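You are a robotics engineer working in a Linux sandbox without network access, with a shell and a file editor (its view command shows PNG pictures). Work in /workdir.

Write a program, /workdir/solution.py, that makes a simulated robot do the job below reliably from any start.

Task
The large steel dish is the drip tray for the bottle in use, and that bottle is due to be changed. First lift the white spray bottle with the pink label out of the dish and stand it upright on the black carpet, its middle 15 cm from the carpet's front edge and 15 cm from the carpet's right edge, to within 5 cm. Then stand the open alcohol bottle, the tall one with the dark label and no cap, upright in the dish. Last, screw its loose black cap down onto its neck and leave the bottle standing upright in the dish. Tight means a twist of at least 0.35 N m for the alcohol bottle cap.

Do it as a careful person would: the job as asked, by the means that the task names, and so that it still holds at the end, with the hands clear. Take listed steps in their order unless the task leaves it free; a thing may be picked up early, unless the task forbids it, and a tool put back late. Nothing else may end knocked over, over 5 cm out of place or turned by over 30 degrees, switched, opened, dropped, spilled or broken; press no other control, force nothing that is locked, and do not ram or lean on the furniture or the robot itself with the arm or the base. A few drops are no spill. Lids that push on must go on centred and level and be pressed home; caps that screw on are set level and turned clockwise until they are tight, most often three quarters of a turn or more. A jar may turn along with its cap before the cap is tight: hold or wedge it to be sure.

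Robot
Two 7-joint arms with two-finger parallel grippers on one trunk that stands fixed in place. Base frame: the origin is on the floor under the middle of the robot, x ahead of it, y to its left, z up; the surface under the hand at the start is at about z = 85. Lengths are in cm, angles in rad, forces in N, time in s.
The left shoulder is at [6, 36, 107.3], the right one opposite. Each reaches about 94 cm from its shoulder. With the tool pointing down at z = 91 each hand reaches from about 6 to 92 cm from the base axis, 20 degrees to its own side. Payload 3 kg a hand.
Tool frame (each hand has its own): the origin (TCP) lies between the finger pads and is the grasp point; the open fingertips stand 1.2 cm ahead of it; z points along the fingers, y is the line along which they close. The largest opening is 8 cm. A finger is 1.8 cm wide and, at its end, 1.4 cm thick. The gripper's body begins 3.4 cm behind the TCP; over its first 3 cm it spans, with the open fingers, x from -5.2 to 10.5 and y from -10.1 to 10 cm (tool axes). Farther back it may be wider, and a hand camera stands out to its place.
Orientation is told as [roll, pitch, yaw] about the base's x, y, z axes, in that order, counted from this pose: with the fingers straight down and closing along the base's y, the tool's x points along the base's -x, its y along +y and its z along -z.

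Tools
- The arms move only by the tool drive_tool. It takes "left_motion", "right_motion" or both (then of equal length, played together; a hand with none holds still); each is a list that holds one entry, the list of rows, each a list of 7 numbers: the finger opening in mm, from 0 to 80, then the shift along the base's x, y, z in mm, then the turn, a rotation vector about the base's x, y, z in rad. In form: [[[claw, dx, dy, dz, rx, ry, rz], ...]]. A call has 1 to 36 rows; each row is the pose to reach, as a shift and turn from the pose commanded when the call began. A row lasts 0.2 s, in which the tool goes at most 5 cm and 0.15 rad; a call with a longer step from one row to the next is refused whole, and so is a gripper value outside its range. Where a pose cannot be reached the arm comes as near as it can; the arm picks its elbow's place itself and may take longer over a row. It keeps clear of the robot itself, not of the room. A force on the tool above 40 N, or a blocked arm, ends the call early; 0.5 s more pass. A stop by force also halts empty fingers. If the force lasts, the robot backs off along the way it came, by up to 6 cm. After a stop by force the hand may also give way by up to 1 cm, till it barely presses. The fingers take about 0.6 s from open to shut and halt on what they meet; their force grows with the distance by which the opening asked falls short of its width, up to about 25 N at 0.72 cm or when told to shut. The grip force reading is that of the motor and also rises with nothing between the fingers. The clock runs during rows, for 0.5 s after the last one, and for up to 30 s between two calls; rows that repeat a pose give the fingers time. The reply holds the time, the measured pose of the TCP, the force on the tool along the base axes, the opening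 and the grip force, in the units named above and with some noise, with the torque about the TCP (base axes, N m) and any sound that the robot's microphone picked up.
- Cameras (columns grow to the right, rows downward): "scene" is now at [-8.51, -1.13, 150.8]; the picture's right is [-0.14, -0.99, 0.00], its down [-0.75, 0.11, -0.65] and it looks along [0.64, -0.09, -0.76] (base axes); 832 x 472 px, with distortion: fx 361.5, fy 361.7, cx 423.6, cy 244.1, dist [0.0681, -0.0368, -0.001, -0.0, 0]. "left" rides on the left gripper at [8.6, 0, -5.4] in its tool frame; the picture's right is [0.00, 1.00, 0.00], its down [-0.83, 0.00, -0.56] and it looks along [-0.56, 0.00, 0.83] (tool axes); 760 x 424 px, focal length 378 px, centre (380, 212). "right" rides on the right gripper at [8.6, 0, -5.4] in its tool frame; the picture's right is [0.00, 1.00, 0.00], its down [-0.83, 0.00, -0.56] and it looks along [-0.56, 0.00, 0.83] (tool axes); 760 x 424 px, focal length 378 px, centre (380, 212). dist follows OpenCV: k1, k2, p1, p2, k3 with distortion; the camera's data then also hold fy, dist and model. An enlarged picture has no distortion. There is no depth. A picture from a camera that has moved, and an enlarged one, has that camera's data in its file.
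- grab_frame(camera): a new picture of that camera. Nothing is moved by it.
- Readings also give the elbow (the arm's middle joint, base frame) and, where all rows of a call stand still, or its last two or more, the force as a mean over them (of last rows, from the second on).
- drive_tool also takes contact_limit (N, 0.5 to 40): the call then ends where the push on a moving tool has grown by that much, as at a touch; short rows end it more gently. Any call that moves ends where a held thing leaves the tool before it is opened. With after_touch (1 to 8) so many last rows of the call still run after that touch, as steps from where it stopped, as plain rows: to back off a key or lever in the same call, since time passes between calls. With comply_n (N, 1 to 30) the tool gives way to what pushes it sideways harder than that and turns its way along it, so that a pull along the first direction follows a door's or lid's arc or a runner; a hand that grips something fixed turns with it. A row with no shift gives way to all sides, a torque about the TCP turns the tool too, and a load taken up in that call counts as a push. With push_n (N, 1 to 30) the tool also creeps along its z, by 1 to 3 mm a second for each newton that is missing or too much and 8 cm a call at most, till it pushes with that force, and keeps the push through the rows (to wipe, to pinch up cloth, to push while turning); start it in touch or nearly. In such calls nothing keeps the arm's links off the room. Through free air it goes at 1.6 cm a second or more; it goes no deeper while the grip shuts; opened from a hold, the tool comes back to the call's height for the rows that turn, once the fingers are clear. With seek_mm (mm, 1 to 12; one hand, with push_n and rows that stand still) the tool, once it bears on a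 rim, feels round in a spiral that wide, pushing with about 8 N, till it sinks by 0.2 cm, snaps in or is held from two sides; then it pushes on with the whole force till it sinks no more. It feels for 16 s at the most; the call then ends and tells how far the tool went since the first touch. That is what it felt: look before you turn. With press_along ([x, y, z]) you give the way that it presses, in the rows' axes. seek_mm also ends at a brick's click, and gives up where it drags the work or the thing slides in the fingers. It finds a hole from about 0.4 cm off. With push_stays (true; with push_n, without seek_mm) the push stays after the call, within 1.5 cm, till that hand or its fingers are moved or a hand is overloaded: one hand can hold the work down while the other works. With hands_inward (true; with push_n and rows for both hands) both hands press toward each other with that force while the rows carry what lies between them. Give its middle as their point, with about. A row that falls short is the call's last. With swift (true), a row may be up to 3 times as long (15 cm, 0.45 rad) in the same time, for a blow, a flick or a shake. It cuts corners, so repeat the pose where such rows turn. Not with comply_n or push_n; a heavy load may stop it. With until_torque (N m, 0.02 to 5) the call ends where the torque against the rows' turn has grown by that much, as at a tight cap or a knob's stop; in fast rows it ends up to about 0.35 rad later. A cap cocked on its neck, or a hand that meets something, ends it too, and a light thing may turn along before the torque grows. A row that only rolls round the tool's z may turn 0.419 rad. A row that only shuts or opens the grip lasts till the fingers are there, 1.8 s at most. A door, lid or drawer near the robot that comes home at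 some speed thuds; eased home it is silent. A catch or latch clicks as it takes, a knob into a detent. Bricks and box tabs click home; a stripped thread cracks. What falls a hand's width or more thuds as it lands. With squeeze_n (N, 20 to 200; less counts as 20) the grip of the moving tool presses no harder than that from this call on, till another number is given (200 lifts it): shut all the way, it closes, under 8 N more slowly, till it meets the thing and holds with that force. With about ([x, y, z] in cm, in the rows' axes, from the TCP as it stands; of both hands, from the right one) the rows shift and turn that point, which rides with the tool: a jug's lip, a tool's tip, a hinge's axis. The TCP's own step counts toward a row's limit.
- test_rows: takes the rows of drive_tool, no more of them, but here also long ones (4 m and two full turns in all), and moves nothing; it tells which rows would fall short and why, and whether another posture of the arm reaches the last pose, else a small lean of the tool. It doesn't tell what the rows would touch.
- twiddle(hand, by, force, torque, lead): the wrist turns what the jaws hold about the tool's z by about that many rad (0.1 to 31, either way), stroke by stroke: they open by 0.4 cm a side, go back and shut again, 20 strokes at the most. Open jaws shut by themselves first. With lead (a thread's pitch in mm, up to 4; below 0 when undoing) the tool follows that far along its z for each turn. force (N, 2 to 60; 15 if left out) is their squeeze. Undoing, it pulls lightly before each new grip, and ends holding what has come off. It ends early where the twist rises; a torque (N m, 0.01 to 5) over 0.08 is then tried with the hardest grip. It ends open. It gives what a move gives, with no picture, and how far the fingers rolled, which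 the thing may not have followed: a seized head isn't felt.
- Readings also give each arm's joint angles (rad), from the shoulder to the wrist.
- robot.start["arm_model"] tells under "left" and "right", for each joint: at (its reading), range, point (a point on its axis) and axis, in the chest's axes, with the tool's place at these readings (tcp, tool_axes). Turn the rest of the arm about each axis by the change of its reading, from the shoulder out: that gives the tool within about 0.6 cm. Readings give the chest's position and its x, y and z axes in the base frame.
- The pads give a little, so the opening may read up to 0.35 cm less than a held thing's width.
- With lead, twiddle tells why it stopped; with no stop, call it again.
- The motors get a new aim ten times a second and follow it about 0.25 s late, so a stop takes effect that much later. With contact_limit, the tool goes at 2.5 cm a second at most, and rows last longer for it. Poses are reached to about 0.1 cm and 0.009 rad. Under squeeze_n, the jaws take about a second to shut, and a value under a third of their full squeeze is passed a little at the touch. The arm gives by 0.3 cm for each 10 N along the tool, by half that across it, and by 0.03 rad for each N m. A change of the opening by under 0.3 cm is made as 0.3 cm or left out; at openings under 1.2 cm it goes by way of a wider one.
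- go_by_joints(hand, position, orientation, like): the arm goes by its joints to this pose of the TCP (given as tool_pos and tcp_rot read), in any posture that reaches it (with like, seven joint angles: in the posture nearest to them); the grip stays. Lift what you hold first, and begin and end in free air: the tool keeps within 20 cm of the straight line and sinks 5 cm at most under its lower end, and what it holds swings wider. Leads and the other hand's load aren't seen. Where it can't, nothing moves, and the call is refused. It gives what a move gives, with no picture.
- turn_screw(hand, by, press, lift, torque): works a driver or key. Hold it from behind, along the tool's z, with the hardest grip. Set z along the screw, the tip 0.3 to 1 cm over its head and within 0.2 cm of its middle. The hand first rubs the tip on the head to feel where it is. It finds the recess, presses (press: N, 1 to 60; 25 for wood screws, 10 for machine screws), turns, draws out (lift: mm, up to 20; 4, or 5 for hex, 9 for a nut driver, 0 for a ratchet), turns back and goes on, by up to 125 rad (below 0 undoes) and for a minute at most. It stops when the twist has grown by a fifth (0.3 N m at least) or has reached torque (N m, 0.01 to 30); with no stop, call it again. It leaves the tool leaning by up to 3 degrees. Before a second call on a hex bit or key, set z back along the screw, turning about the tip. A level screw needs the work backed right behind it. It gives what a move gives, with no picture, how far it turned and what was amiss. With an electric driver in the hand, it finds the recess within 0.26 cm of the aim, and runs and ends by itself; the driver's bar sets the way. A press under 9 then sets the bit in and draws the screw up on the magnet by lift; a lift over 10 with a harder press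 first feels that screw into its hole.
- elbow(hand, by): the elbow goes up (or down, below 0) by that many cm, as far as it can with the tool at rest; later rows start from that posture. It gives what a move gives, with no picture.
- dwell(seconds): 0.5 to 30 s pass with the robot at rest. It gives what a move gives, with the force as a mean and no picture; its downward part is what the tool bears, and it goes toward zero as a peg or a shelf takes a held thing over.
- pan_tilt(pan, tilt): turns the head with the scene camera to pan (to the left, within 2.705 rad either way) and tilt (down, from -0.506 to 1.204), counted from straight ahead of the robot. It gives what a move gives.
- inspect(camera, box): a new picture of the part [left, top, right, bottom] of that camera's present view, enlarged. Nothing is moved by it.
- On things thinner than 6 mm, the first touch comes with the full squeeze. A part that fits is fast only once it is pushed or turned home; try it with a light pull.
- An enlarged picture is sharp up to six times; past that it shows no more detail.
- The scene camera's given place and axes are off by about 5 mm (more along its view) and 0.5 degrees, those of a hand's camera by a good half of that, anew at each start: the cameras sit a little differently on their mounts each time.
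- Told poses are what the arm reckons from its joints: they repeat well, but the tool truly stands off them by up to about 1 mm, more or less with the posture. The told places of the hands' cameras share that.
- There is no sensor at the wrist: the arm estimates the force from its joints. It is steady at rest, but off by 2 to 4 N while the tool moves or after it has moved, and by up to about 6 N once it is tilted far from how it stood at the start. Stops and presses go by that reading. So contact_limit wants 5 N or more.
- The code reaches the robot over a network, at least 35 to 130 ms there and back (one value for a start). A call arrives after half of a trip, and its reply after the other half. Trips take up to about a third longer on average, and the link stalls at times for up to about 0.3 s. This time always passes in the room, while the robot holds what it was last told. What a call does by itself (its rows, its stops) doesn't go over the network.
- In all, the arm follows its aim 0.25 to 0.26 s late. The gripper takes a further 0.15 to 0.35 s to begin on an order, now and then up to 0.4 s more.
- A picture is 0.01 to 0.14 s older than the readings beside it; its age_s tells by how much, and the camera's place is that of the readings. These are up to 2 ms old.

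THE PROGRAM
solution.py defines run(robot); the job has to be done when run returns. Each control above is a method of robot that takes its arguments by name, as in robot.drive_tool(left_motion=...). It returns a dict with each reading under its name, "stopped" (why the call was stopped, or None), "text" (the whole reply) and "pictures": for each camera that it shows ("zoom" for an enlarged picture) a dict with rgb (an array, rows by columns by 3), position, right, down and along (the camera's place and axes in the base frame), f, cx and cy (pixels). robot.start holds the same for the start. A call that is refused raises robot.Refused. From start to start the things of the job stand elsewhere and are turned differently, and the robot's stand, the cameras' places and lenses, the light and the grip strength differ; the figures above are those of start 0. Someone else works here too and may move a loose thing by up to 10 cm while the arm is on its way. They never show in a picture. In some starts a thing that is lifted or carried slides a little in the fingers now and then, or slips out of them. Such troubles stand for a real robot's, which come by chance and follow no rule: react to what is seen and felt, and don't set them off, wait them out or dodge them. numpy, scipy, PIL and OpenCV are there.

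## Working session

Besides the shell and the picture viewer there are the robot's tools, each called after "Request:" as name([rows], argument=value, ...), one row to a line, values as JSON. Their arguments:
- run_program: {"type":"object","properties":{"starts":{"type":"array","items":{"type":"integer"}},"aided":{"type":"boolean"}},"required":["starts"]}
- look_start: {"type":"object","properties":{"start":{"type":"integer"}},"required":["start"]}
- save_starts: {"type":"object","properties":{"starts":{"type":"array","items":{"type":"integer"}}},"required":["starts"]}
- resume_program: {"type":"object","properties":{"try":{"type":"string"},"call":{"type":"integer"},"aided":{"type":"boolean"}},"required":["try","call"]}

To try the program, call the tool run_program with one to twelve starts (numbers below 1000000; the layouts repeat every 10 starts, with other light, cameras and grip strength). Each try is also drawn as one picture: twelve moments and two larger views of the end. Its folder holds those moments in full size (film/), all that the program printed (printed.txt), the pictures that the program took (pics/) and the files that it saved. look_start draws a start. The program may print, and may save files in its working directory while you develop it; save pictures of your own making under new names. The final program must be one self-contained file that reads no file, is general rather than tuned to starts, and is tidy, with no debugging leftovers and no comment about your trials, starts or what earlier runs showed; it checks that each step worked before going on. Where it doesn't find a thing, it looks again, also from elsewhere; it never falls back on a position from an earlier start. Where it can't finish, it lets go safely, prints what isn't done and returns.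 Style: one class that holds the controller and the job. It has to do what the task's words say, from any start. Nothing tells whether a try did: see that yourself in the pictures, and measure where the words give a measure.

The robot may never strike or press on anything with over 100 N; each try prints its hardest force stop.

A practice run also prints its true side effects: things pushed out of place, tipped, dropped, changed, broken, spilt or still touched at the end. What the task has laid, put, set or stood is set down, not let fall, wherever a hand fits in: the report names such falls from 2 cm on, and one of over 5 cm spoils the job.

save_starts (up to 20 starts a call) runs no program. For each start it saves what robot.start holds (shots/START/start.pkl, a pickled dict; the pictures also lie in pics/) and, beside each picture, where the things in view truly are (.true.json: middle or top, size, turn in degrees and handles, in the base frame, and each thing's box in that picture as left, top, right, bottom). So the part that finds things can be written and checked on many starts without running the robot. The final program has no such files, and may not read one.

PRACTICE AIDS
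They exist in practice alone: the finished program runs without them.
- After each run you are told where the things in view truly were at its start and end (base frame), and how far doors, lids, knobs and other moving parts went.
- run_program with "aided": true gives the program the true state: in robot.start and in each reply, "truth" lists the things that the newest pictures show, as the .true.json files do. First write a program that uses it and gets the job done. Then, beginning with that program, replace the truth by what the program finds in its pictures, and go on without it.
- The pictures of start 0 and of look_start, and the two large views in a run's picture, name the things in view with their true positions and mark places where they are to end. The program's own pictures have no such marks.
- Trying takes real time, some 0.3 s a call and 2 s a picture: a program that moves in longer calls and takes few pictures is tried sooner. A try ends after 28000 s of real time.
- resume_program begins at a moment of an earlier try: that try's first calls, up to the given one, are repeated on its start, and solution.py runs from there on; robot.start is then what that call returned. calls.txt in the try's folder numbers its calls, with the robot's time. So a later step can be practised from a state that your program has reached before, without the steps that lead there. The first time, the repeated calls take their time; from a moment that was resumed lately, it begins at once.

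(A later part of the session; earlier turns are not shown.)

Request:
run_program(starts=[10,12,15,17,20,21,22,23,24,25,26,27], aided=true)

```text
start 10: the program ran to its end; ended at 302 s after 168 calls; force stops 0; side effects: none; picture: runs/015_start10/film.png
truly, at the start (base frame, cm): glue activator bottle middle [35.2, -20.0, 95.6], turned -90.0 degrees; black bench carpet top [64.0, 5.0, 85.6], turned -90.0 degrees; alcohol bottle middle [33.6, 2.9, 94.2], turned 76.0 degrees; parts dish top [35.2, -20.0, 86.4], turned -90.0 degrees; activator spray button middle [35.2, -20.0, 105.9], slid to -0.0 (shut 0.0, open 0.4); cored solder wire middle [77.7, -34.9, 85.1], turned -87.0 degrees; steel parts dish middle [35.2, -20.0, 87.1], turned -90.0 degrees; soldering iron middle [83.5, -37.8, 88.9], turned -90.0 degrees; grey jack lead middle [78.5, 45.5, 89.4]; thin ground lead middle [77.0, 50.2, 88.4]; test lead middle [85.5, 14.9, 86.3]; soldering iron cradle middle [83.5, -39.7, 87.3], turned -90.0 degrees; wired control plate middle [84.6, 50.3, 94.1], turned -84.0 degrees; braided pickup lead middle [77.3, 53.0, 88.9]; test lead plug middle [91.7, 15.8, 88.8], turned -110.0 degrees; test lead plug middle [92.2, 17.1, 88.8], turned -110.0 degrees
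truly, at the end (base frame, cm): glue activator bottle middle [62.9, -1.7, 94.8], turned -121.0 degrees; black bench carpet top [64.0, 5.0, 85.6], turned -90.0 degrees; alcohol bottle middle [35.2, -20.3, 95.6], turned 126.0 degrees; parts dish top [35.2, -20.0, 86.4], turned -90.0 degrees; alcohol bottle cap middle [35.2, -20.3, 104.3], turned 9.0 degrees; steel parts dish middle [35.2, -20.0, 87.1], turned -90.0 degrees; activator spray button middle [62.9, -1.7, 105.1], slid to -0.0 (shut 0.0, open 0.4); cored solder wire middle [77.7, -34.9, 85.1], turned -87.0 degrees; soldering iron middle [83.5, -37.8, 88.9], turned -90.0 degrees
truly, parts that move: activator spray button slides from 0 (shut) to 4 (open) mm: -0 at the start, -0 to -0 on the way, -0 at the end; multimeter dial turns from 0 (shut) to 180 (open) degrees: 0 at the start, 0 to 0 on the way, 0 at the end
Done.

start 12: the program ran to its end; ended at 251 s after 143 calls; force stops 0; side effects: none; picture: runs/015_start12/film.png
truly, at the start (base frame, cm): glue activator bottle middle [40.2, -20.0, 95.6], turned -90.0 degrees; black bench carpet top [69.0, 5.0, 85.6], turned -90.0 degrees; alcohol bottle middle [41.8, -1.4, 94.2], turned -106.0 degrees; parts dish top [40.2, -20.0, 86.4], turned -90.0 degrees; activator spray button middle [40.2, -20.0, 105.9], slid to -0.0 (shut 0.0, open 0.4); steel parts dish middle [40.2, -20.0, 87.1], turned -90.0 degrees; alcohol bottle cap middle [40.0, 15.0, 85.8], turned -90.0 degrees
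truly, at the end (base frame, cm): glue activator bottle middle [67.1, -1.3, 94.8], turned -118.0 degrees; black bench carpet top [69.0, 5.0, 85.6], turned -90.0 degrees; alcohol bottle middle [40.1, -19.9, 95.6], turned -53.0 degrees; parts dish top [40.2, -20.0, 86.4], turned -90.0 degrees; alcohol bottle cap middle [40.1, -19.9, 104.3], turned 3.0 degrees; steel parts dish middle [40.2, -20.0, 87.1], turned -90.0 degrees; activator spray button middle [67.1, -1.3, 105.1], slid to -0.0 (shut 0.0, open 0.4)
truly, parts that move: activator spray button slides from 0 (shut) to 4 (open) mm: -0 at the start, -0 to -0 on the way, -0 at the end; multimeter dial turns from 0 (shut) to 180 (open) degrees: 0 at the start, 0 to 0 on the way, 0 at the end
Done.

start 15: the program ran to its end; ended at 258 s after 136 calls; force stops 0; side effects: none; picture: runs/015_start15/film.png
truly, at the start (base frame, cm): glue activator bottle middle [45.2, -20.0, 95.6], turned -90.0 degrees; black bench carpet top [74.0, 5.0, 85.6], turned -90.0 degrees; alcohol bottle middle [45.8, -7.5, 94.2], turned 170.0 degrees; parts dish top [45.2, -20.0, 86.4], turned -90.0 degrees; activator spray button middle [45.2, -20.0, 105.9], slid to -0.0 (shut 0.0, open 0.4); alcohol bottle cap middle [45.0, 15.0, 85.8], turned -90.0 degrees; steel parts dish middle [45.2, -20.0, 87.1], turned -90.0 degrees
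truly, at the end (base frame, cm): glue activator bottle middle [72.6, -1.9, 94.8], turned -118.0 degrees; black bench carpet top [74.0, 5.0, 85.6], turned -90.0 degrees; alcohol bottle middle [45.1, -20.0, 95.6], turned -153.0 degrees; parts dish top [45.2, -20.0, 86.4], turned -90.0 degrees; alcohol bottle cap middle [45.1, -20.0, 104.3], turned 0.0 degrees; steel parts dish middle [45.2, -20.0, 87.1], turned -90.0 degrees; activator spray button middle [72.6, -1.9, 105.1], slid to -0.0 (shut 0.0, open 0.4)
truly, parts that move: activator spray button slides from 0 (shut) to 4 (open) mm: -0 at the start, -0 to -0 on the way, -0 at the end; multimeter dial turns from 0 (shut) to 180 (open) degrees: 0 at the start, 0 to 0 on the way, 0 at the end
Done.

start 17: the program ran to its end; ended at 275 s after 150 calls; force stops 0; side effects: none; picture: runs/015_start17/film.png
truly, at the start (base frame, cm): glue activator bottle middle [40.2, -20.0, 95.6], turned -90.0 degrees; black bench carpet top [69.0, 5.0, 85.6], turned -90.0 degrees; alcohol bottle middle [40.1, 8.9, 94.2], turned -16.0 degrees; parts dish top [40.2, -20.0, 86.4], turned -90.0 degrees; activator spray button middle [40.2, -20.0, 105.9], slid to -0.0 (shut 0.0, open 0.4); alcohol bottle cap middle [40.0, 15.0, 85.8], turned -90.0 degrees; steel parts dish middle [40.2, -20.0, 87.1], turned -90.0 degrees
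truly, at the end (base frame, cm): glue activator bottle middle [67.8, -1.3, 94.8], turned -118.0 degrees; black bench carpet top [69.0, 5.0, 85.6], turned -90.0 degrees; alcohol bottle middle [40.2, -20.0, 95.6], turned 27.0 degrees; parts dish top [40.2, -20.0, 86.4], turned -90.0 degrees; alcohol bottle cap middle [40.2, -20.0, 104.3], turned -5.0 degrees; steel parts dish middle [40.2, -20.0, 87.1], turned -90.0 degrees; activator spray button middle [67.8, -1.3, 105.1], slid to -0.0 (shut 0.0, open 0.4)
truly, parts that move: activator spray button slides from 0 (shut) to 4 (open) mm: -0 at the start, -0 to -0 on the way, -0 at the end; multimeter dial turns from 0 (shut) to 180 (open) degrees: 0 at the start, 0 to 0 on the way, 0 at the end
Done.

start 20: the program ran to its end; ended at 254 s after 143 calls; force stops 0; side effects: none; picture: runs/015_start20/film.png
truly, at the start (base frame, cm): glue activator bottle middle [35.2, -20.0, 95.6], turned -90.0 degrees; black bench carpet top [64.0, 5.0, 85.6], turned -90.0 degrees; alcohol bottle middle [33.6, 2.9, 94.2], turned 76.0 degrees; parts dish top [35.2, -20.0, 86.4], turned -90.0 degrees; activator spray button middle [35.2, -20.0, 105.9], slid to -0.0 (shut 0.0, open 0.4); steel parts dish middle [35.2, -20.0, 87.1], turned -90.0 degrees; test lead middle [85.5, 14.9, 86.3]; grey jack lead middle [78.5, 45.5, 89.4]; test lead plug middle [91.7, 15.8, 88.8], turned -110.0 degrees; test lead plug middle [92.2, 17.1, 88.8], turned -110.0 degrees; test lead middle [90.5, 18.6, 86.5]; alcohol bottle cap middle [35.0, 15.0, 85.8], turned -90.0 degrees; cored solder wire middle [77.6, -34.9, 85.1], turned -87.0 degrees
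truly, at the end (base frame, cm): glue activator bottle middle [62.1, -1.2, 94.8], turned -116.0 degrees; black bench carpet top [64.0, 5.0, 85.6], turned -90.0 degrees; alcohol bottle middle [34.9, -20.1, 95.6], turned 128.0 degrees; parts dish top [35.2, -20.0, 86.4], turned -90.0 degrees; alcohol bottle cap middle [34.9, -20.1, 104.3], turned 0.0 degrees; steel parts dish middle [35.2, -20.0, 87.1], turned -90.0 degrees; activator spray button middle [62.1, -1.2, 105.1], slid to -0.0 (shut 0.0, open 0.4); cored solder wire middle [77.6, -34.9, 85.1], turned -87.0 degrees; soldering iron middle [83.5, -37.8, 88.9], turned -90.0 degrees
truly, parts that move: activator spray button slides from 0 (shut) to 4 (open) mm: -0 at the start, -0 to -0 on the way, -0 at the end; multimeter dial turns from 0 (shut) to 180 (open) degrees: 0 at the start, 0 to 0 on the way, 0 at the end
Done.

start 21: the program ran to its end; ended at 257 s after 137 calls; force stops 0; side effects: none; picture: runs/015_start21/film.png
truly, at the start (base frame, cm): glue activator bottle middle [35.2, -25.0, 95.6], turned -90.0 degrees; black bench carpet top [64.0, 0.0, 85.6], turned -90.0 degrees; alcohol bottle middle [35.1, -12.8, 94.2], turned 58.0 degrees; parts dish top [35.2, -25.0, 86.4], turned -90.0 degrees; activator spray button middle [35.2, -25.0, 105.9], slid to -0.0 (shut 0.0, open 0.4); steel parts dish middle [35.2, -25.0, 87.1], turned -90.0 degrees
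truly, at the end (base frame, cm): glue activator bottle middle [62.6, -6.5, 94.8], turned -118.0 degrees; black bench carpet top [64.0, 0.0, 85.6], turned -90.0 degrees; alcohol bottle middle [35.2, -25.0, 95.6], turned 26.0 degrees; parts dish top [35.2, -25.0, 86.4], turned -90.0 degrees; alcohol bottle cap middle [35.2, -25.0, 104.3], turned 0.0 degrees; activator spray button middle [62.6, -6.5, 105.1], slid to -0.0 (shut 0.0, open 0.4); steel parts dish middle [35.2, -25.0, 87.1], turned -90.0 degrees; cored solder wire middle [77.7, -39.9, 85.1], turned -87.0 degrees; soldering iron middle [83.5, -42.8, 88.9], turned -90.0 degrees
truly, parts that move: activator spray button slides from 0 (shut) to 4 (open) mm: -0 at the start, -0 to -0 on the way, -0 at the end; multimeter dial turns from 0 (shut) to 180 (open) degrees: 0 at the start, 0 to 0 on the way, 0 at the end
Done.

start 22: the program ran to its end; ended at 301 s after 163 calls; force stops 1, the hardest at 40 N; side effects: none; picture: runs/015_start22/film.png
truly, at the start (base frame, cm): glue activator bottle middle [40.2, -20.0, 95.6], turned -90.0 degrees; black bench carpet top [69.0, 5.0, 85.6], turned -90.0 degrees; alcohol bottle middle [41.8, -1.4, 94.2], turned -106.0 degrees; parts dish top [40.2, -20.0, 86.4], turned -90.0 degrees; activator spray button middle [40.2, -20.0, 105.9], slid to -0.0 (shut 0.0, open 0.4); steel parts dish middle [40.2, -20.0, 87.1], turned -90.0 degrees; alcohol bottle cap middle [40.0, 15.0, 85.8], turned -90.0 degrees; grey jack lead middle [83.5, 45.5, 89.4]
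truly, at the end (base frame, cm): glue activator bottle middle [67.8, -1.4, 94.8], turned -118.0 degrees; black bench carpet top [69.0, 5.0, 85.6], turned -90.0 degrees; alcohol bottle middle [40.2, -20.1, 95.6], turned -54.0 degrees; parts dish top [40.2, -20.0, 86.4], turned -90.0 degrees; alcohol bottle cap middle [40.2, -20.1, 104.3], turned 10.0 degrees; steel parts dish middle [40.2, -20.0, 87.1], turned -90.0 degrees; activator spray button middle [67.8, -1.4, 105.1], slid to -0.0 (shut 0.0, open 0.4)
truly, parts that move: activator spray button slides from 0 (shut) to 4 (open) mm: -0 at the start, -0 to -0 on the way, -0 at the end; multimeter dial turns from 0 (shut) to 180 (open) degrees: 0 at the start, 0 to 0 on the way, 0 at the end
Done.

start 23: the program ran to its end; ended at 263 s after 142 calls; force stops 0; side effects: none; picture: runs/015_start23/film.png
truly, at the start (base frame, cm): glue activator bottle middle [35.2, -20.0, 95.6], turned -90.0 degrees; black bench carpet top [64.0, 5.0, 85.6], turned -90.0 degrees; alcohol bottle middle [34.2, 1.3, 94.2], turned -150.0 degrees; parts dish top [35.2, -20.0, 86.4], turned -90.0 degrees; activator spray button middle [35.2, -20.0, 105.9], slid to -0.0 (shut 0.0, open 0.4)
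truly, at the end (base frame, cm): glue activator bottle middle [62.7, -1.7, 94.8], turned -118.0 degrees; black bench carpet top [64.0, 5.0, 85.6], turned -90.0 degrees; alcohol bottle middle [35.1, -20.2, 95.6], turned -157.0 degrees; parts dish top [35.2, -20.0, 86.4], turned -90.0 degrees; alcohol bottle cap middle [35.1, -20.2, 104.3], turned -9.0 degrees; steel parts dish middle [35.2, -20.0, 87.1], turned -90.0 degrees; activator spray button middle [62.7, -1.7, 105.1], slid to -0.0 (shut 0.0, open 0.4); cored solder wire middle [77.7, -34.9, 85.1], turned -87.0 degrees; soldering iron middle [83.5, -37.8, 88.9], turned -90.0 degrees
truly, parts that move: activator spray button slides from 0 (shut) to 4 (open) mm: -0 at the start, -0 to -0 on the way, -0 at the end; multimeter dial turns from 0 (shut) to 180 (open) degrees: 0 at the start, 0 to 0 on the way, 0 at the end
Done.

start 24: the program ran to its end; ended at 273 s after 150 calls; force stops 0; side effects: none; picture: runs/015_start24/film.png
truly, at the start (base frame, cm): glue activator bottle middle [40.2, -20.0, 95.6], turned -90.0 degrees; black bench carpet top [69.0, 5.0, 85.6], turned -90.0 degrees; alcohol bottle middle [42.3, 9.0, 94.2], turned 73.0 degrees; parts dish top [40.2, -20.0, 86.4], turned -90.0 degrees; activator spray button middle [40.2, -20.0, 105.9], slid to -0.0 (shut 0.0, open 0.4); steel parts dish middle [40.2, -20.0, 87.1], turned -90.0 degrees; alcohol bottle cap middle [40.0, 15.0, 85.8], turned -90.0 degrees; cored solder wire middle [82.6, -34.9, 85.1], turned -87.0 degrees
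truly, at the end (base frame, cm): glue activator bottle middle [67.9, -1.6, 94.8], turned -118.0 degrees; black bench carpet top [69.0, 5.0, 85.6], turned -90.0 degrees; alcohol bottle middle [40.1, -20.0, 95.6], turned 125.0 degrees; parts dish top [40.2, -20.0, 86.4], turned -90.0 degrees; alcohol bottle cap middle [40.1, -20.0, 104.3], turned 0.0 degrees; steel parts dish middle [40.2, -20.0, 87.1], turned -90.0 degrees; activator spray button middle [67.9, -1.6, 105.1], slid to -0.0 (shut 0.0, open 0.4)
truly, parts that move: activator spray button slides from 0 (shut) to 4 (open) mm: -0 at the start, -0 to -0 on the way, -0 at the end; multimeter dial turns from 0 (shut) to 180 (open) degrees: 0 at the start, 0 to 0 on the way, 0 at the end
Done.

start 25: the program ran to its end; ended at 272 s after 144 calls; force stops 0; side effects: none; picture: runs/015_start25/film.png
truly, at the start (base frame, cm): glue activator bottle middle [45.2, -20.0, 95.6], turned -90.0 degrees; black bench carpet top [74.0, 5.0, 85.6], turned -90.0 degrees; alcohol bottle middle [45.8, -7.5, 94.2], turned 170.0 degrees; parts dish top [45.2, -20.0, 86.4], turned -90.0 degrees; activator spray button middle [45.2, -20.0, 105.9], slid to -0.0 (shut 0.0, open 0.4); alcohol bottle cap middle [45.0, 15.0, 85.8], turned -90.0 degrees; steel parts dish middle [45.2, -20.0, 87.1], turned -90.0 degrees
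truly, at the end (base frame, cm): glue activator bottle middle [73.0, -1.6, 94.8], turned -118.0 degrees; black bench carpet top [74.0, 5.0, 85.6], turned -90.0 degrees; alcohol bottle middle [45.6, -20.4, 95.6], turned -168.0 degrees; parts dish top [45.2, -20.0, 86.4], turned -90.0 degrees; alcohol bottle cap middle [45.6, -20.4, 104.3], turned 5.0 degrees; steel parts dish middle [45.2, -20.0, 87.1], turned -90.0 degrees; activator spray button middle [73.0, -1.6, 105.1], slid to -0.0 (shut 0.0, open 0.4)
truly, parts that move: activator spray button slides from 0 (shut) to 4 (open) mm: -0 at the start, -0 to -0 on the way, -0 at the end; multimeter dial turns from 0 (shut) to 180 (open) degrees: 0 at the start, 0 to 0 on the way, 0 at the end
Done.

start 26: the program ran to its end; ended at 288 s after 162 calls; force stops 0; side effects: none; picture: runs/015_start26/film.png
truly, at the start (base frame, cm): glue activator bottle middle [40.2, -25.0, 95.6], turned -90.0 degrees; black bench carpet top [69.0, 0.0, 85.6], turned -90.0 degrees; alcohol bottle middle [39.6, -4.7, 94.2], turned 60.0 degrees; parts dish top [40.2, -25.0, 86.4], turned -90.0 degrees; activator spray button middle [40.2, -25.0, 105.9], slid to -0.0 (shut 0.0, open 0.4); steel parts dish middle [40.2, -25.0, 87.1], turned -90.0 degrees; alcohol bottle cap middle [40.0, 10.0, 85.8], turned -90.0 degrees
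truly, at the end (base frame, cm): glue activator bottle middle [68.0, -6.6, 94.8], turned -122.0 degrees; black bench carpet top [69.0, 0.0, 85.6], turned -90.0 degrees; alcohol bottle middle [40.2, -25.1, 95.6], turned 26.0 degrees; parts dish top [40.2, -25.0, 86.4], turned -90.0 degrees; alcohol bottle cap middle [40.2, -25.1, 104.3], turned 10.0 degrees; steel parts dish middle [40.2, -25.0, 87.1], turned -90.0 degrees; activator spray button middle [68.0, -6.6, 105.1], slid to -0.0 (shut 0.0, open 0.4)
truly, parts that move: activator spray button slides from 0 (shut) to 4 (open) mm: -0 at the start, -0 to -0 on the way, -0 at the end; multimeter dial turns from 0 (shut) to 180 (open) degrees: 0 at the start, 0 to 0 on the way, 0 at the end
Done.

start 27: the program ran to its end; ended at 300 s after 167 calls; force stops 0; side effects: none; picture: runs/015_start27/film.png
truly, at the start (base frame, cm): glue activator bottle middle [40.2, -20.0, 95.6], turned -90.0 degrees; black bench carpet top [69.0, 5.0, 85.6], turned -90.0 degrees; alcohol bottle middle [40.1, 8.9, 94.2], turned -16.0 degrees; parts dish top [40.2, -20.0, 86.4], turned -90.0 degrees; activator spray button middle [40.2, -20.0, 105.9], slid to -0.0 (shut 0.0, open 0.4); alcohol bottle cap middle [40.0, 15.0, 85.8], turned -90.0 degrees; steel parts dish middle [40.2, -20.0, 87.1], turned -90.0 degrees; cored solder wire middle [82.6, -34.9, 85.1], turned -87.0 degrees; soldering iron middle [88.5, -37.8, 88.9], turned -90.0 degrees
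truly, at the end (base frame, cm): glue activator bottle middle [67.4, -1.8, 94.8], turned -115.0 degrees; black bench carpet top [69.0, 5.0, 85.6], turned -90.0 degrees; alcohol bottle middle [39.9, -20.1, 95.6], turned 26.0 degrees; parts dish top [40.2, -20.0, 86.4], turned -90.0 degrees; alcohol bottle cap middle [39.9, -20.1, 104.3], turned 0.0 degrees; steel parts dish middle [40.2, -20.0, 87.1], turned -90.0 degrees; activator spray button middle [67.4, -1.8, 105.1], slid to -0.0 (shut 0.0, open 0.4)
truly, parts that move: activator spray button slides from 0 (shut) to 4 (open) mm: -0 at the start, -0 to -0 on the way, -0 at the end; multimeter dial turns from 0 (shut) to 180 (open) degrees: 0 at the start, 0 to 0 on the way, 0 at the end
Done.
```

```bash
cd /workdir; for d in runs/015_*; do echo "== $d"; grep -v -E "grasp|take_cap" $d/events.txt; done
```

```text
== runs/015_start10
87 CHANGE alcohol bottle right [-2.   0.1  0.2] tilt 0 z 85.2
97 CHANGE alcohol bottle right [-0.5 -0.1  0. ] tilt 1 z 90.0
168 calls t=301.9
== runs/015_start12
143 calls t=251.2
== runs/015_start15
136 calls t=258.0
== runs/015_start17
150 calls t=275.1
== runs/015_start20
143 calls t=253.8
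== runs/015_start21
137 calls t=257.0
== runs/015_start22
130 stops so far: 1, the hardest at 40 N
130 stopped in row 2 (left hand): the force on the tool passed its limit at 40 N (the readings are from after the 
131 stops so far: 1, the hardest at 40 N
131 put_cap_back ()
134 stops so far: 1, the hardest at 40 N
136 stops so far: 1, the hardest at 40 N
138 stops so far: 1, the hardest at 40 N
139 stops so far: 1, the hardest at 40 N
141 stops so far: 1, the hardest at 40 N
143 stops so far: 1, the hardest at 40 N
145 stops so far: 1, the hardest at 40 N
147 stops so far: 1, the hardest at 40 N
148 stops so far: 1, the hardest at 40 N
149 stops so far: 1, the hardest at 40 N
150 stops so far: 1, the hardest at 40 N
151 stops so far: 1, the hardest at 40 N
152 stops so far: 1, the hardest at 40 N
153 stops so far: 1, the hardest at 40 N
154 stops so far: 1, the hardest at 40 N
155 stops so far: 1, the hardest at 40 N
156 stops so far: 1, the hardest at 40 N
157 stops so far: 1, the hardest at 40 N
158 stops so far: 1, the hardest at 40 N
159 stops so far: 1, the hardest at 40 N
161 stops so far: 1, the hardest at 40 N
162 stops so far: 1, the hardest at 40 N
163 stops so far: 1, the hardest at 40 N
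163 calls t=301.4
== runs/015_start23
142 calls t=262.7
== runs/015_start24
150 calls t=273.1
== runs/015_start25
85 CHANGE alcohol bottle right [-0.  -0.  -0.5] tilt 0 z 86.4
144 calls t=271.7
== runs/015_start26
143 CHANGE cap left [0.  0.1 1.1] tilt 1 z 110.4
162 calls t=288.4
== runs/015_start27
26 CHANGE spray bottle right [-3.3  0.1  0. ] tilt 0 z 87.4
167 calls t=300.3
```

```bash
cd /workdir; awk '$1>=120 && $1<=136' runs/015_start22/diag.txt | cut -c1-220; echo; awk '$1>=134 && $1<=156' runs/015_start26/diag.txt | cut -c1-200
```

```text
120   fit cap [40.08 15.   85.  ] yaw 0 lean 0.0 score 0.8 err [0.08 0.   0.05] cpu 0.1
121   . drive_tool left t 183.2 [40.14 15.03 86.43] gap 5.51 F [-1.4, 0.6, 1.3] q [ 0.5 -0.   0.1  2.7  0.   0.4  0.6]
122   . drive_tool left t 185.1 [40.11 15.   86.37] gap 3.22 F [-1.3, 0.6, 0.6] q [0.5 0.  0.1 2.7 0.  0.4 0.6]
122   [ see_held_cap
123    fit cap [40.16 15.03 84.93] yaw 0 lean 1.5 score 0.63 err [ 0.16  0.03 -0.12] cpu 0.3
123   ] see_held_cap (array([-0.06,  0.02,  1.44]), np.float64(1.4999969998567655))
123  ] take_cap None
124  . drive_tool left t 186.5 [40.07 15.03 90.38] gap 3.29 F [-1.4, -0.1, 1.2] q [ 0.5 -0.1  0.1  2.7  0.   0.5  0.5]
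124  [ watch_cap
124   [ see_held_cap
125    fit cap [39.77 15.02 89.54] yaw 0 lean 8.3 score 0.59 err [-0.23  0.02  0.49] cpu 0.3
125   ] see_held_cap (array([ 0.3 , -0.01,  0.84]), np.float64(8.307279250458084))
125  ] watch_cap False
125  [ put_cap_back
126   . drive_tool left t 190.1 [ 40.1   14.97 115.02] gap 3.22 F [-1.2, 0.3, 1.0] q [ 0.5 -0.5  0.   2.4  0.   1.3  0.5]
127   . drive_tool left t 191.1 [ 40.11  14.99 113.01] gap 3.22 F [-1.3, 0.1, 2.4] q [ 0.5 -0.5  0.1  2.4  0.   1.2  0.5]
128   . drive_tool left t 194.3 [40.14 14.98 88.99] gap 3.22 F [-1.3, 0.3, 2.9] q [ 0.5 -0.1  0.1  2.7  0.   0.5  0.5]
129   . drive_tool left t 198.4 [40.1  14.99 86.37] gap 3.22 F [-1.6, 0.3, 5.1] q [0.5 0.  0.1 2.7 0.  0.4 0.6]
130   . drive_tool left t 199.6 [40.09 14.99 86.32] gap 5.53 F [-0.9, 0.0, 1.8] q [0.5 0.  0.1 2.7 0.  0.4 0.6]
130      > stops so far: 1, the hardest at 40 N
130      > stopped in row 2 (left hand): the force on the tool passed its limit at 40 N (the readings are from after the stop); the commanded pose is now the measured one
131   . drive_tool left t 203.2 [ 40.14  15.04 115.  ] gap 7.99 F [-2.4, 1.6, -0.5] q [ 0.5 -0.5  0.1  2.4  0.   1.3  0.5]
131      > stops so far: 1, the hardest at 40 N
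131  ] put_cap_back None
131  [ take_cap
131   [ find cap
132    fit cap [40.1  14.85 85.  ] yaw 0 lean 0.0 score 0.85 err [ 0.1  -0.15  0.05] cpu 0.1
132   ] find None
133   fit cap [40.15 14.85 85.  ] yaw 0 lean 0.0 score 0.82 err [ 0.15 -0.15  0.05] cpu 0.1
134   . drive_tool left t 212.2 [40.11 14.83 94.86] gap 5.51 F [-1.7, 0.1, 3.7] q [ 0.4 -0.2  0.1  2.7  0.   0.7  0.5]
134      > stops so far: 1, the hardest at 40 N
135   fit cap [40.11 14.95 85.  ] yaw 0 lean 0.0 score 0.82 err [ 0.11 -0.05  0.05] cpu 0.1
136   . drive_tool left t 215.1 [40.1  14.89 89.44] gap 5.51 F [-2.1, 1.2, 3.8] q [ 0.4 -0.1  0.1  2.7  0.   0.5  0.5]
136      > stops so far: 1, the hardest at 40 N

134   . drive_tool left t 207.1 [40.    9.92 89.48] gap 5.51 F [1.4, 0.2, -0.6] q [ 0.6 -0.   0.   2.6  0.   0.5  0.7]
135   fit cap [40.    9.96 85.  ] yaw 0 lean 0.0 score 0.8 err [-0.   -0.04  0.05] cpu 0.1
136   . drive_tool left t 209.1 [40.03  9.92 86.38] gap 5.51 F [0.5, 0.5, -0.7] q [ 0.6  0.1  0.   2.6 -0.   0.4  0.7]
137   . drive_tool left t 210.9 [40.08  9.93 86.39] gap 3.22 F [0.6, 0.6, -0.8] q [0.6 0.1 0.  2.6 0.  0.4 0.7]
137   [ see_held_cap
138    fit cap [40.07  9.88 84.99] yaw 0 lean 2.2 score 0.72 err [ 0.07 -0.02 -0.06] cpu 0.3
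138   ] see_held_cap (array([ 0.  , -0.05,  1.4 ]), np.float64(2.249995499643805))
138  ] take_cap None
139  . drive_tool left t 212.3 [40.08  9.9  90.38] gap 3.22 F [0.6, 0.2, -0.6] q [ 0.6 -0.   0.   2.6  0.   0.6  0.6]
139  [ watch_cap
139   [ see_held_cap
140    fit cap [40.12  9.9  88.97] yaw 0 lean 1.7 score 0.7 err [ 0.12 -0.   -0.08] cpu 0.3
140   ] see_held_cap (array([-0.04,  0.01,  1.41]), np.float64(1.6800131849536997))
140  ] watch_cap True
141  . drive_tool left t 215.7 [ 40.05  10.01 113.06] gap 3.22 F [1.1, -0.9, -1.4] q [ 0.6 -0.4  0.   2.3  0.   1.2  0.6]
141  [ watch_cap
141   [ see_held_cap
142    fit cap [ 40.09   9.96 111.65] yaw 0 lean 0.9 score 0.54 err [ 0.09 -0.04  0.  ] cpu 0.3
142   ] see_held_cap (array([-0.04, -0.05,  1.41]), np.float64(0.8566268901322239))
142  ] watch_cap True
143  . drive_tool left t 220.3 [ 40.28 -25.24 112.92] gap 3.19 F [1.6, -0.2, -1.2] q [ 0.9  0.5  0.3  1.2 -0.1  1.4  1.1]
143  !! CHANGE cap left [0.  0.1 1.1] tilt 1 z 110.4
143  [ watch_cap
143   [ see_held_cap
144    fit cap [ 40.29 -25.24 110.36] yaw 0 lean 1.6 score 0.69 err [ 0.09 -0.04 -0.09] cpu 0.3
144   ] see_held_cap (array([-0.01, -0.  ,  2.56]), np.float64(1.6030284753971522))
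144  ] watch_cap True
144  [ seat_cap
145   . drive_tool left t 223.4 [ 40.23 -25.15 107.86] gap 3.16 F [0.3, -0.5, -0.8] q [ 0.9  0.5  0.2  1.4 -0.1  1.3  1.1]
146   . drive_tool left t 224.4 [ 40.21 -25.15 107.9 ] gap 3.16 F [0.3, -0.4, -0.8] q [ 0.9  0.5  0.2  1.4 -0.1  1.3  1.1]
147   . drive_tool left t 229.3 [ 40.27 -25.11 106.24] gap 3.16 F [1.0, 0.3, 0.3] q [ 0.9  0.5  0.2  1.4 -0.1  1.3  1.1]
147      > stopped in row 21 (left hand): the force on the tool changed by as much as was asked; the commanded pose now lies on the row's line, as far along as the tool got
147  ] seat_cap True
147  [ tighten_cap
148   . drive_tool left t 231.1 [ 40.27 -25.11 106.25] gap 4.18 F [1.2, -0.3, -0.1] q [ 0.9  0.5  0.2  1.4 -0.1  1.3  1.1]
149   . drive_tool left t 232.1 [ 40.29 -25.09 105.16] gap 4.18 F [1.2, 0.2, -0.9] q [ 0.9  0.5  0.2  1.4 -0.1  1.2  1.1]
150   . twiddle left t 260.7 [ 40.24 -25.03 104.82] gap 5.02 F [1.0, 0.1, -1.1] q [ 0.7  0.5  0.5  1.4 -0.3  1.2 -0.5]
150      > fingers rolled: 4.747
150      > strokes: 4
150      > stopped: the twist at the wrist rose to the torque asked for
150  ] tighten_cap True
150  [ clear_hands
151   . drive_tool left t 262.5 [ 40.24 -25.03 104.82] gap 5.51 F [1.0, 0.0, -1.3] q [ 0.7  0.5  0.5  1.4 -0.3  1.2 -0.5]
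152   . drive_tool left t 264.4 [ 40.23 -25.   114.96] gap 8.0 F [1.0, -0.4, -0.8] q [ 0.7  0.5  0.5  1.2 -0.2  1.5 -0.5]
153   . drive_tool left t 270.8 [ 48.    29.99 125.04] gap 8.0 F [1.0, 0.2, -1.8] q [ 0.1 -0.4  0.   2.   0.   1.5  0.1]
153   [ let_go
154    . drive_tool right t 272.7 [ 40.27 -25.25  95.36] gap 4.64 F [-0.6, -3.5, -1.3] q [-0.2  0.3 -0.   2.4  0.9  1.8  0.4]
155    . drive_tool right t 274.1 [ 40.27 -25.25  95.36] gap 4.93 F [-0.9, -3.5, -1.4] q [-0.2  0.3 -0.   2.4  0.9  1.8  0.4]
156    . drive_tool right t 275.5 [ 40.27 -25.25  95.36] gap 5.25 F [-0.6, -3.4, -1.2] q [-0.2  0.3 -0.   2.4  0.9  1.8  0.4]
```

```bash
cd /workdir; ls runs/015_start22/pics | tail -32 | tr '\n' ' '; ls runs/015_start26/pics | grep left | tr '\n' ' '; cat runs/015_start22/pics/125_left.json | head -40 | tr -d '\n '; cat dev/mont.py
```

```text
136_scene.json 136_scene.png 137_zoom.json 137_zoom.png 139_left.json 139_left.png 142_left.json 142_left.png 144_left.json 144_left.png 147_left.json 147_left.png 149_left.json 149_left.png 158_zoom.json 158_zoom.png 159_left.json 159_left.png 161_left.json 161_left.png 164_left.json 164_left.png 167_left.json 167_left.png 169_left.json 169_left.png 171_left.json 171_left.png 174_left.json 174_left.png 190_zoom.json 190_zoom.png 000_left.json 000_left.png 005_left.json 005_left.png 148_left.json 148_left.png 150_left.json 150_left.png 152_left.json 152_left.png 157_left.json 157_left.png 160_left.json 160_left.png 162_left.json 162_left.png 165_left.json 165_left.png 167_left.json 167_left.png 170_left.json 170_left.png 172_left.json 172_left.png import sys,glob
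from PIL import Image,ImageDraw
# usage: mont.py out cols scale files...
out,cols,sc=sys.argv[1],int(sys.argv[2]),float(sys.argv[3]); fs=sys.argv[4:]
w,h=int(832*sc),int(474*sc); rows=(len(fs)+cols-1)//cols
W=Image.new('RGB',(w*cols,h*rows))
for i,f in enumerate(fs):
    im=Image.open(f).convert('RGB'); k=min(w/im.width,h/im.height); im=im.resize((int(im.width*k),int(im.height*k)),Image.LANCZOS)
    ImageDraw.Draw(im).text((3,3),'/'.join(f.replace('pics/','').split('/')[-2:]),fill=(0,255,0))
    W.paste(im,((i%cols)*w,(i//cols)*h))
W.save(out)cat: runs/015_start22/pics/125_left.json: No such file or directory
```

```bash
cd /workdir; ls runs/015_start22/pics | grep left.png | tr '\n' ' '; python dev/mont.py /tmp/m.png 2 0.8 runs/015_start22/pics/{147,149}_left.png runs/015_start26/pics/{170,172}_left.png; cat runs/015_start22/pics/149_left.json | tr -d '\n '
```

```text
000_left.png 005_left.png 130_left.png 133_left.png 135_left.png 139_left.png 142_left.png 144_left.png 147_left.png 149_left.png 159_left.png 161_left.png 164_left.png 167_left.png 169_left.png 171_left.png 174_left.png {"position":[31.51,15.03,95.82],"right":[0.004,1.0,-0.0001],"down":[0.8278,-0.0033,0.561],"along":[0.561,-0.0023,-0.8278],"f":377.5,"cx":380.0,"cy":212.0,"age_s":0.042}
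```

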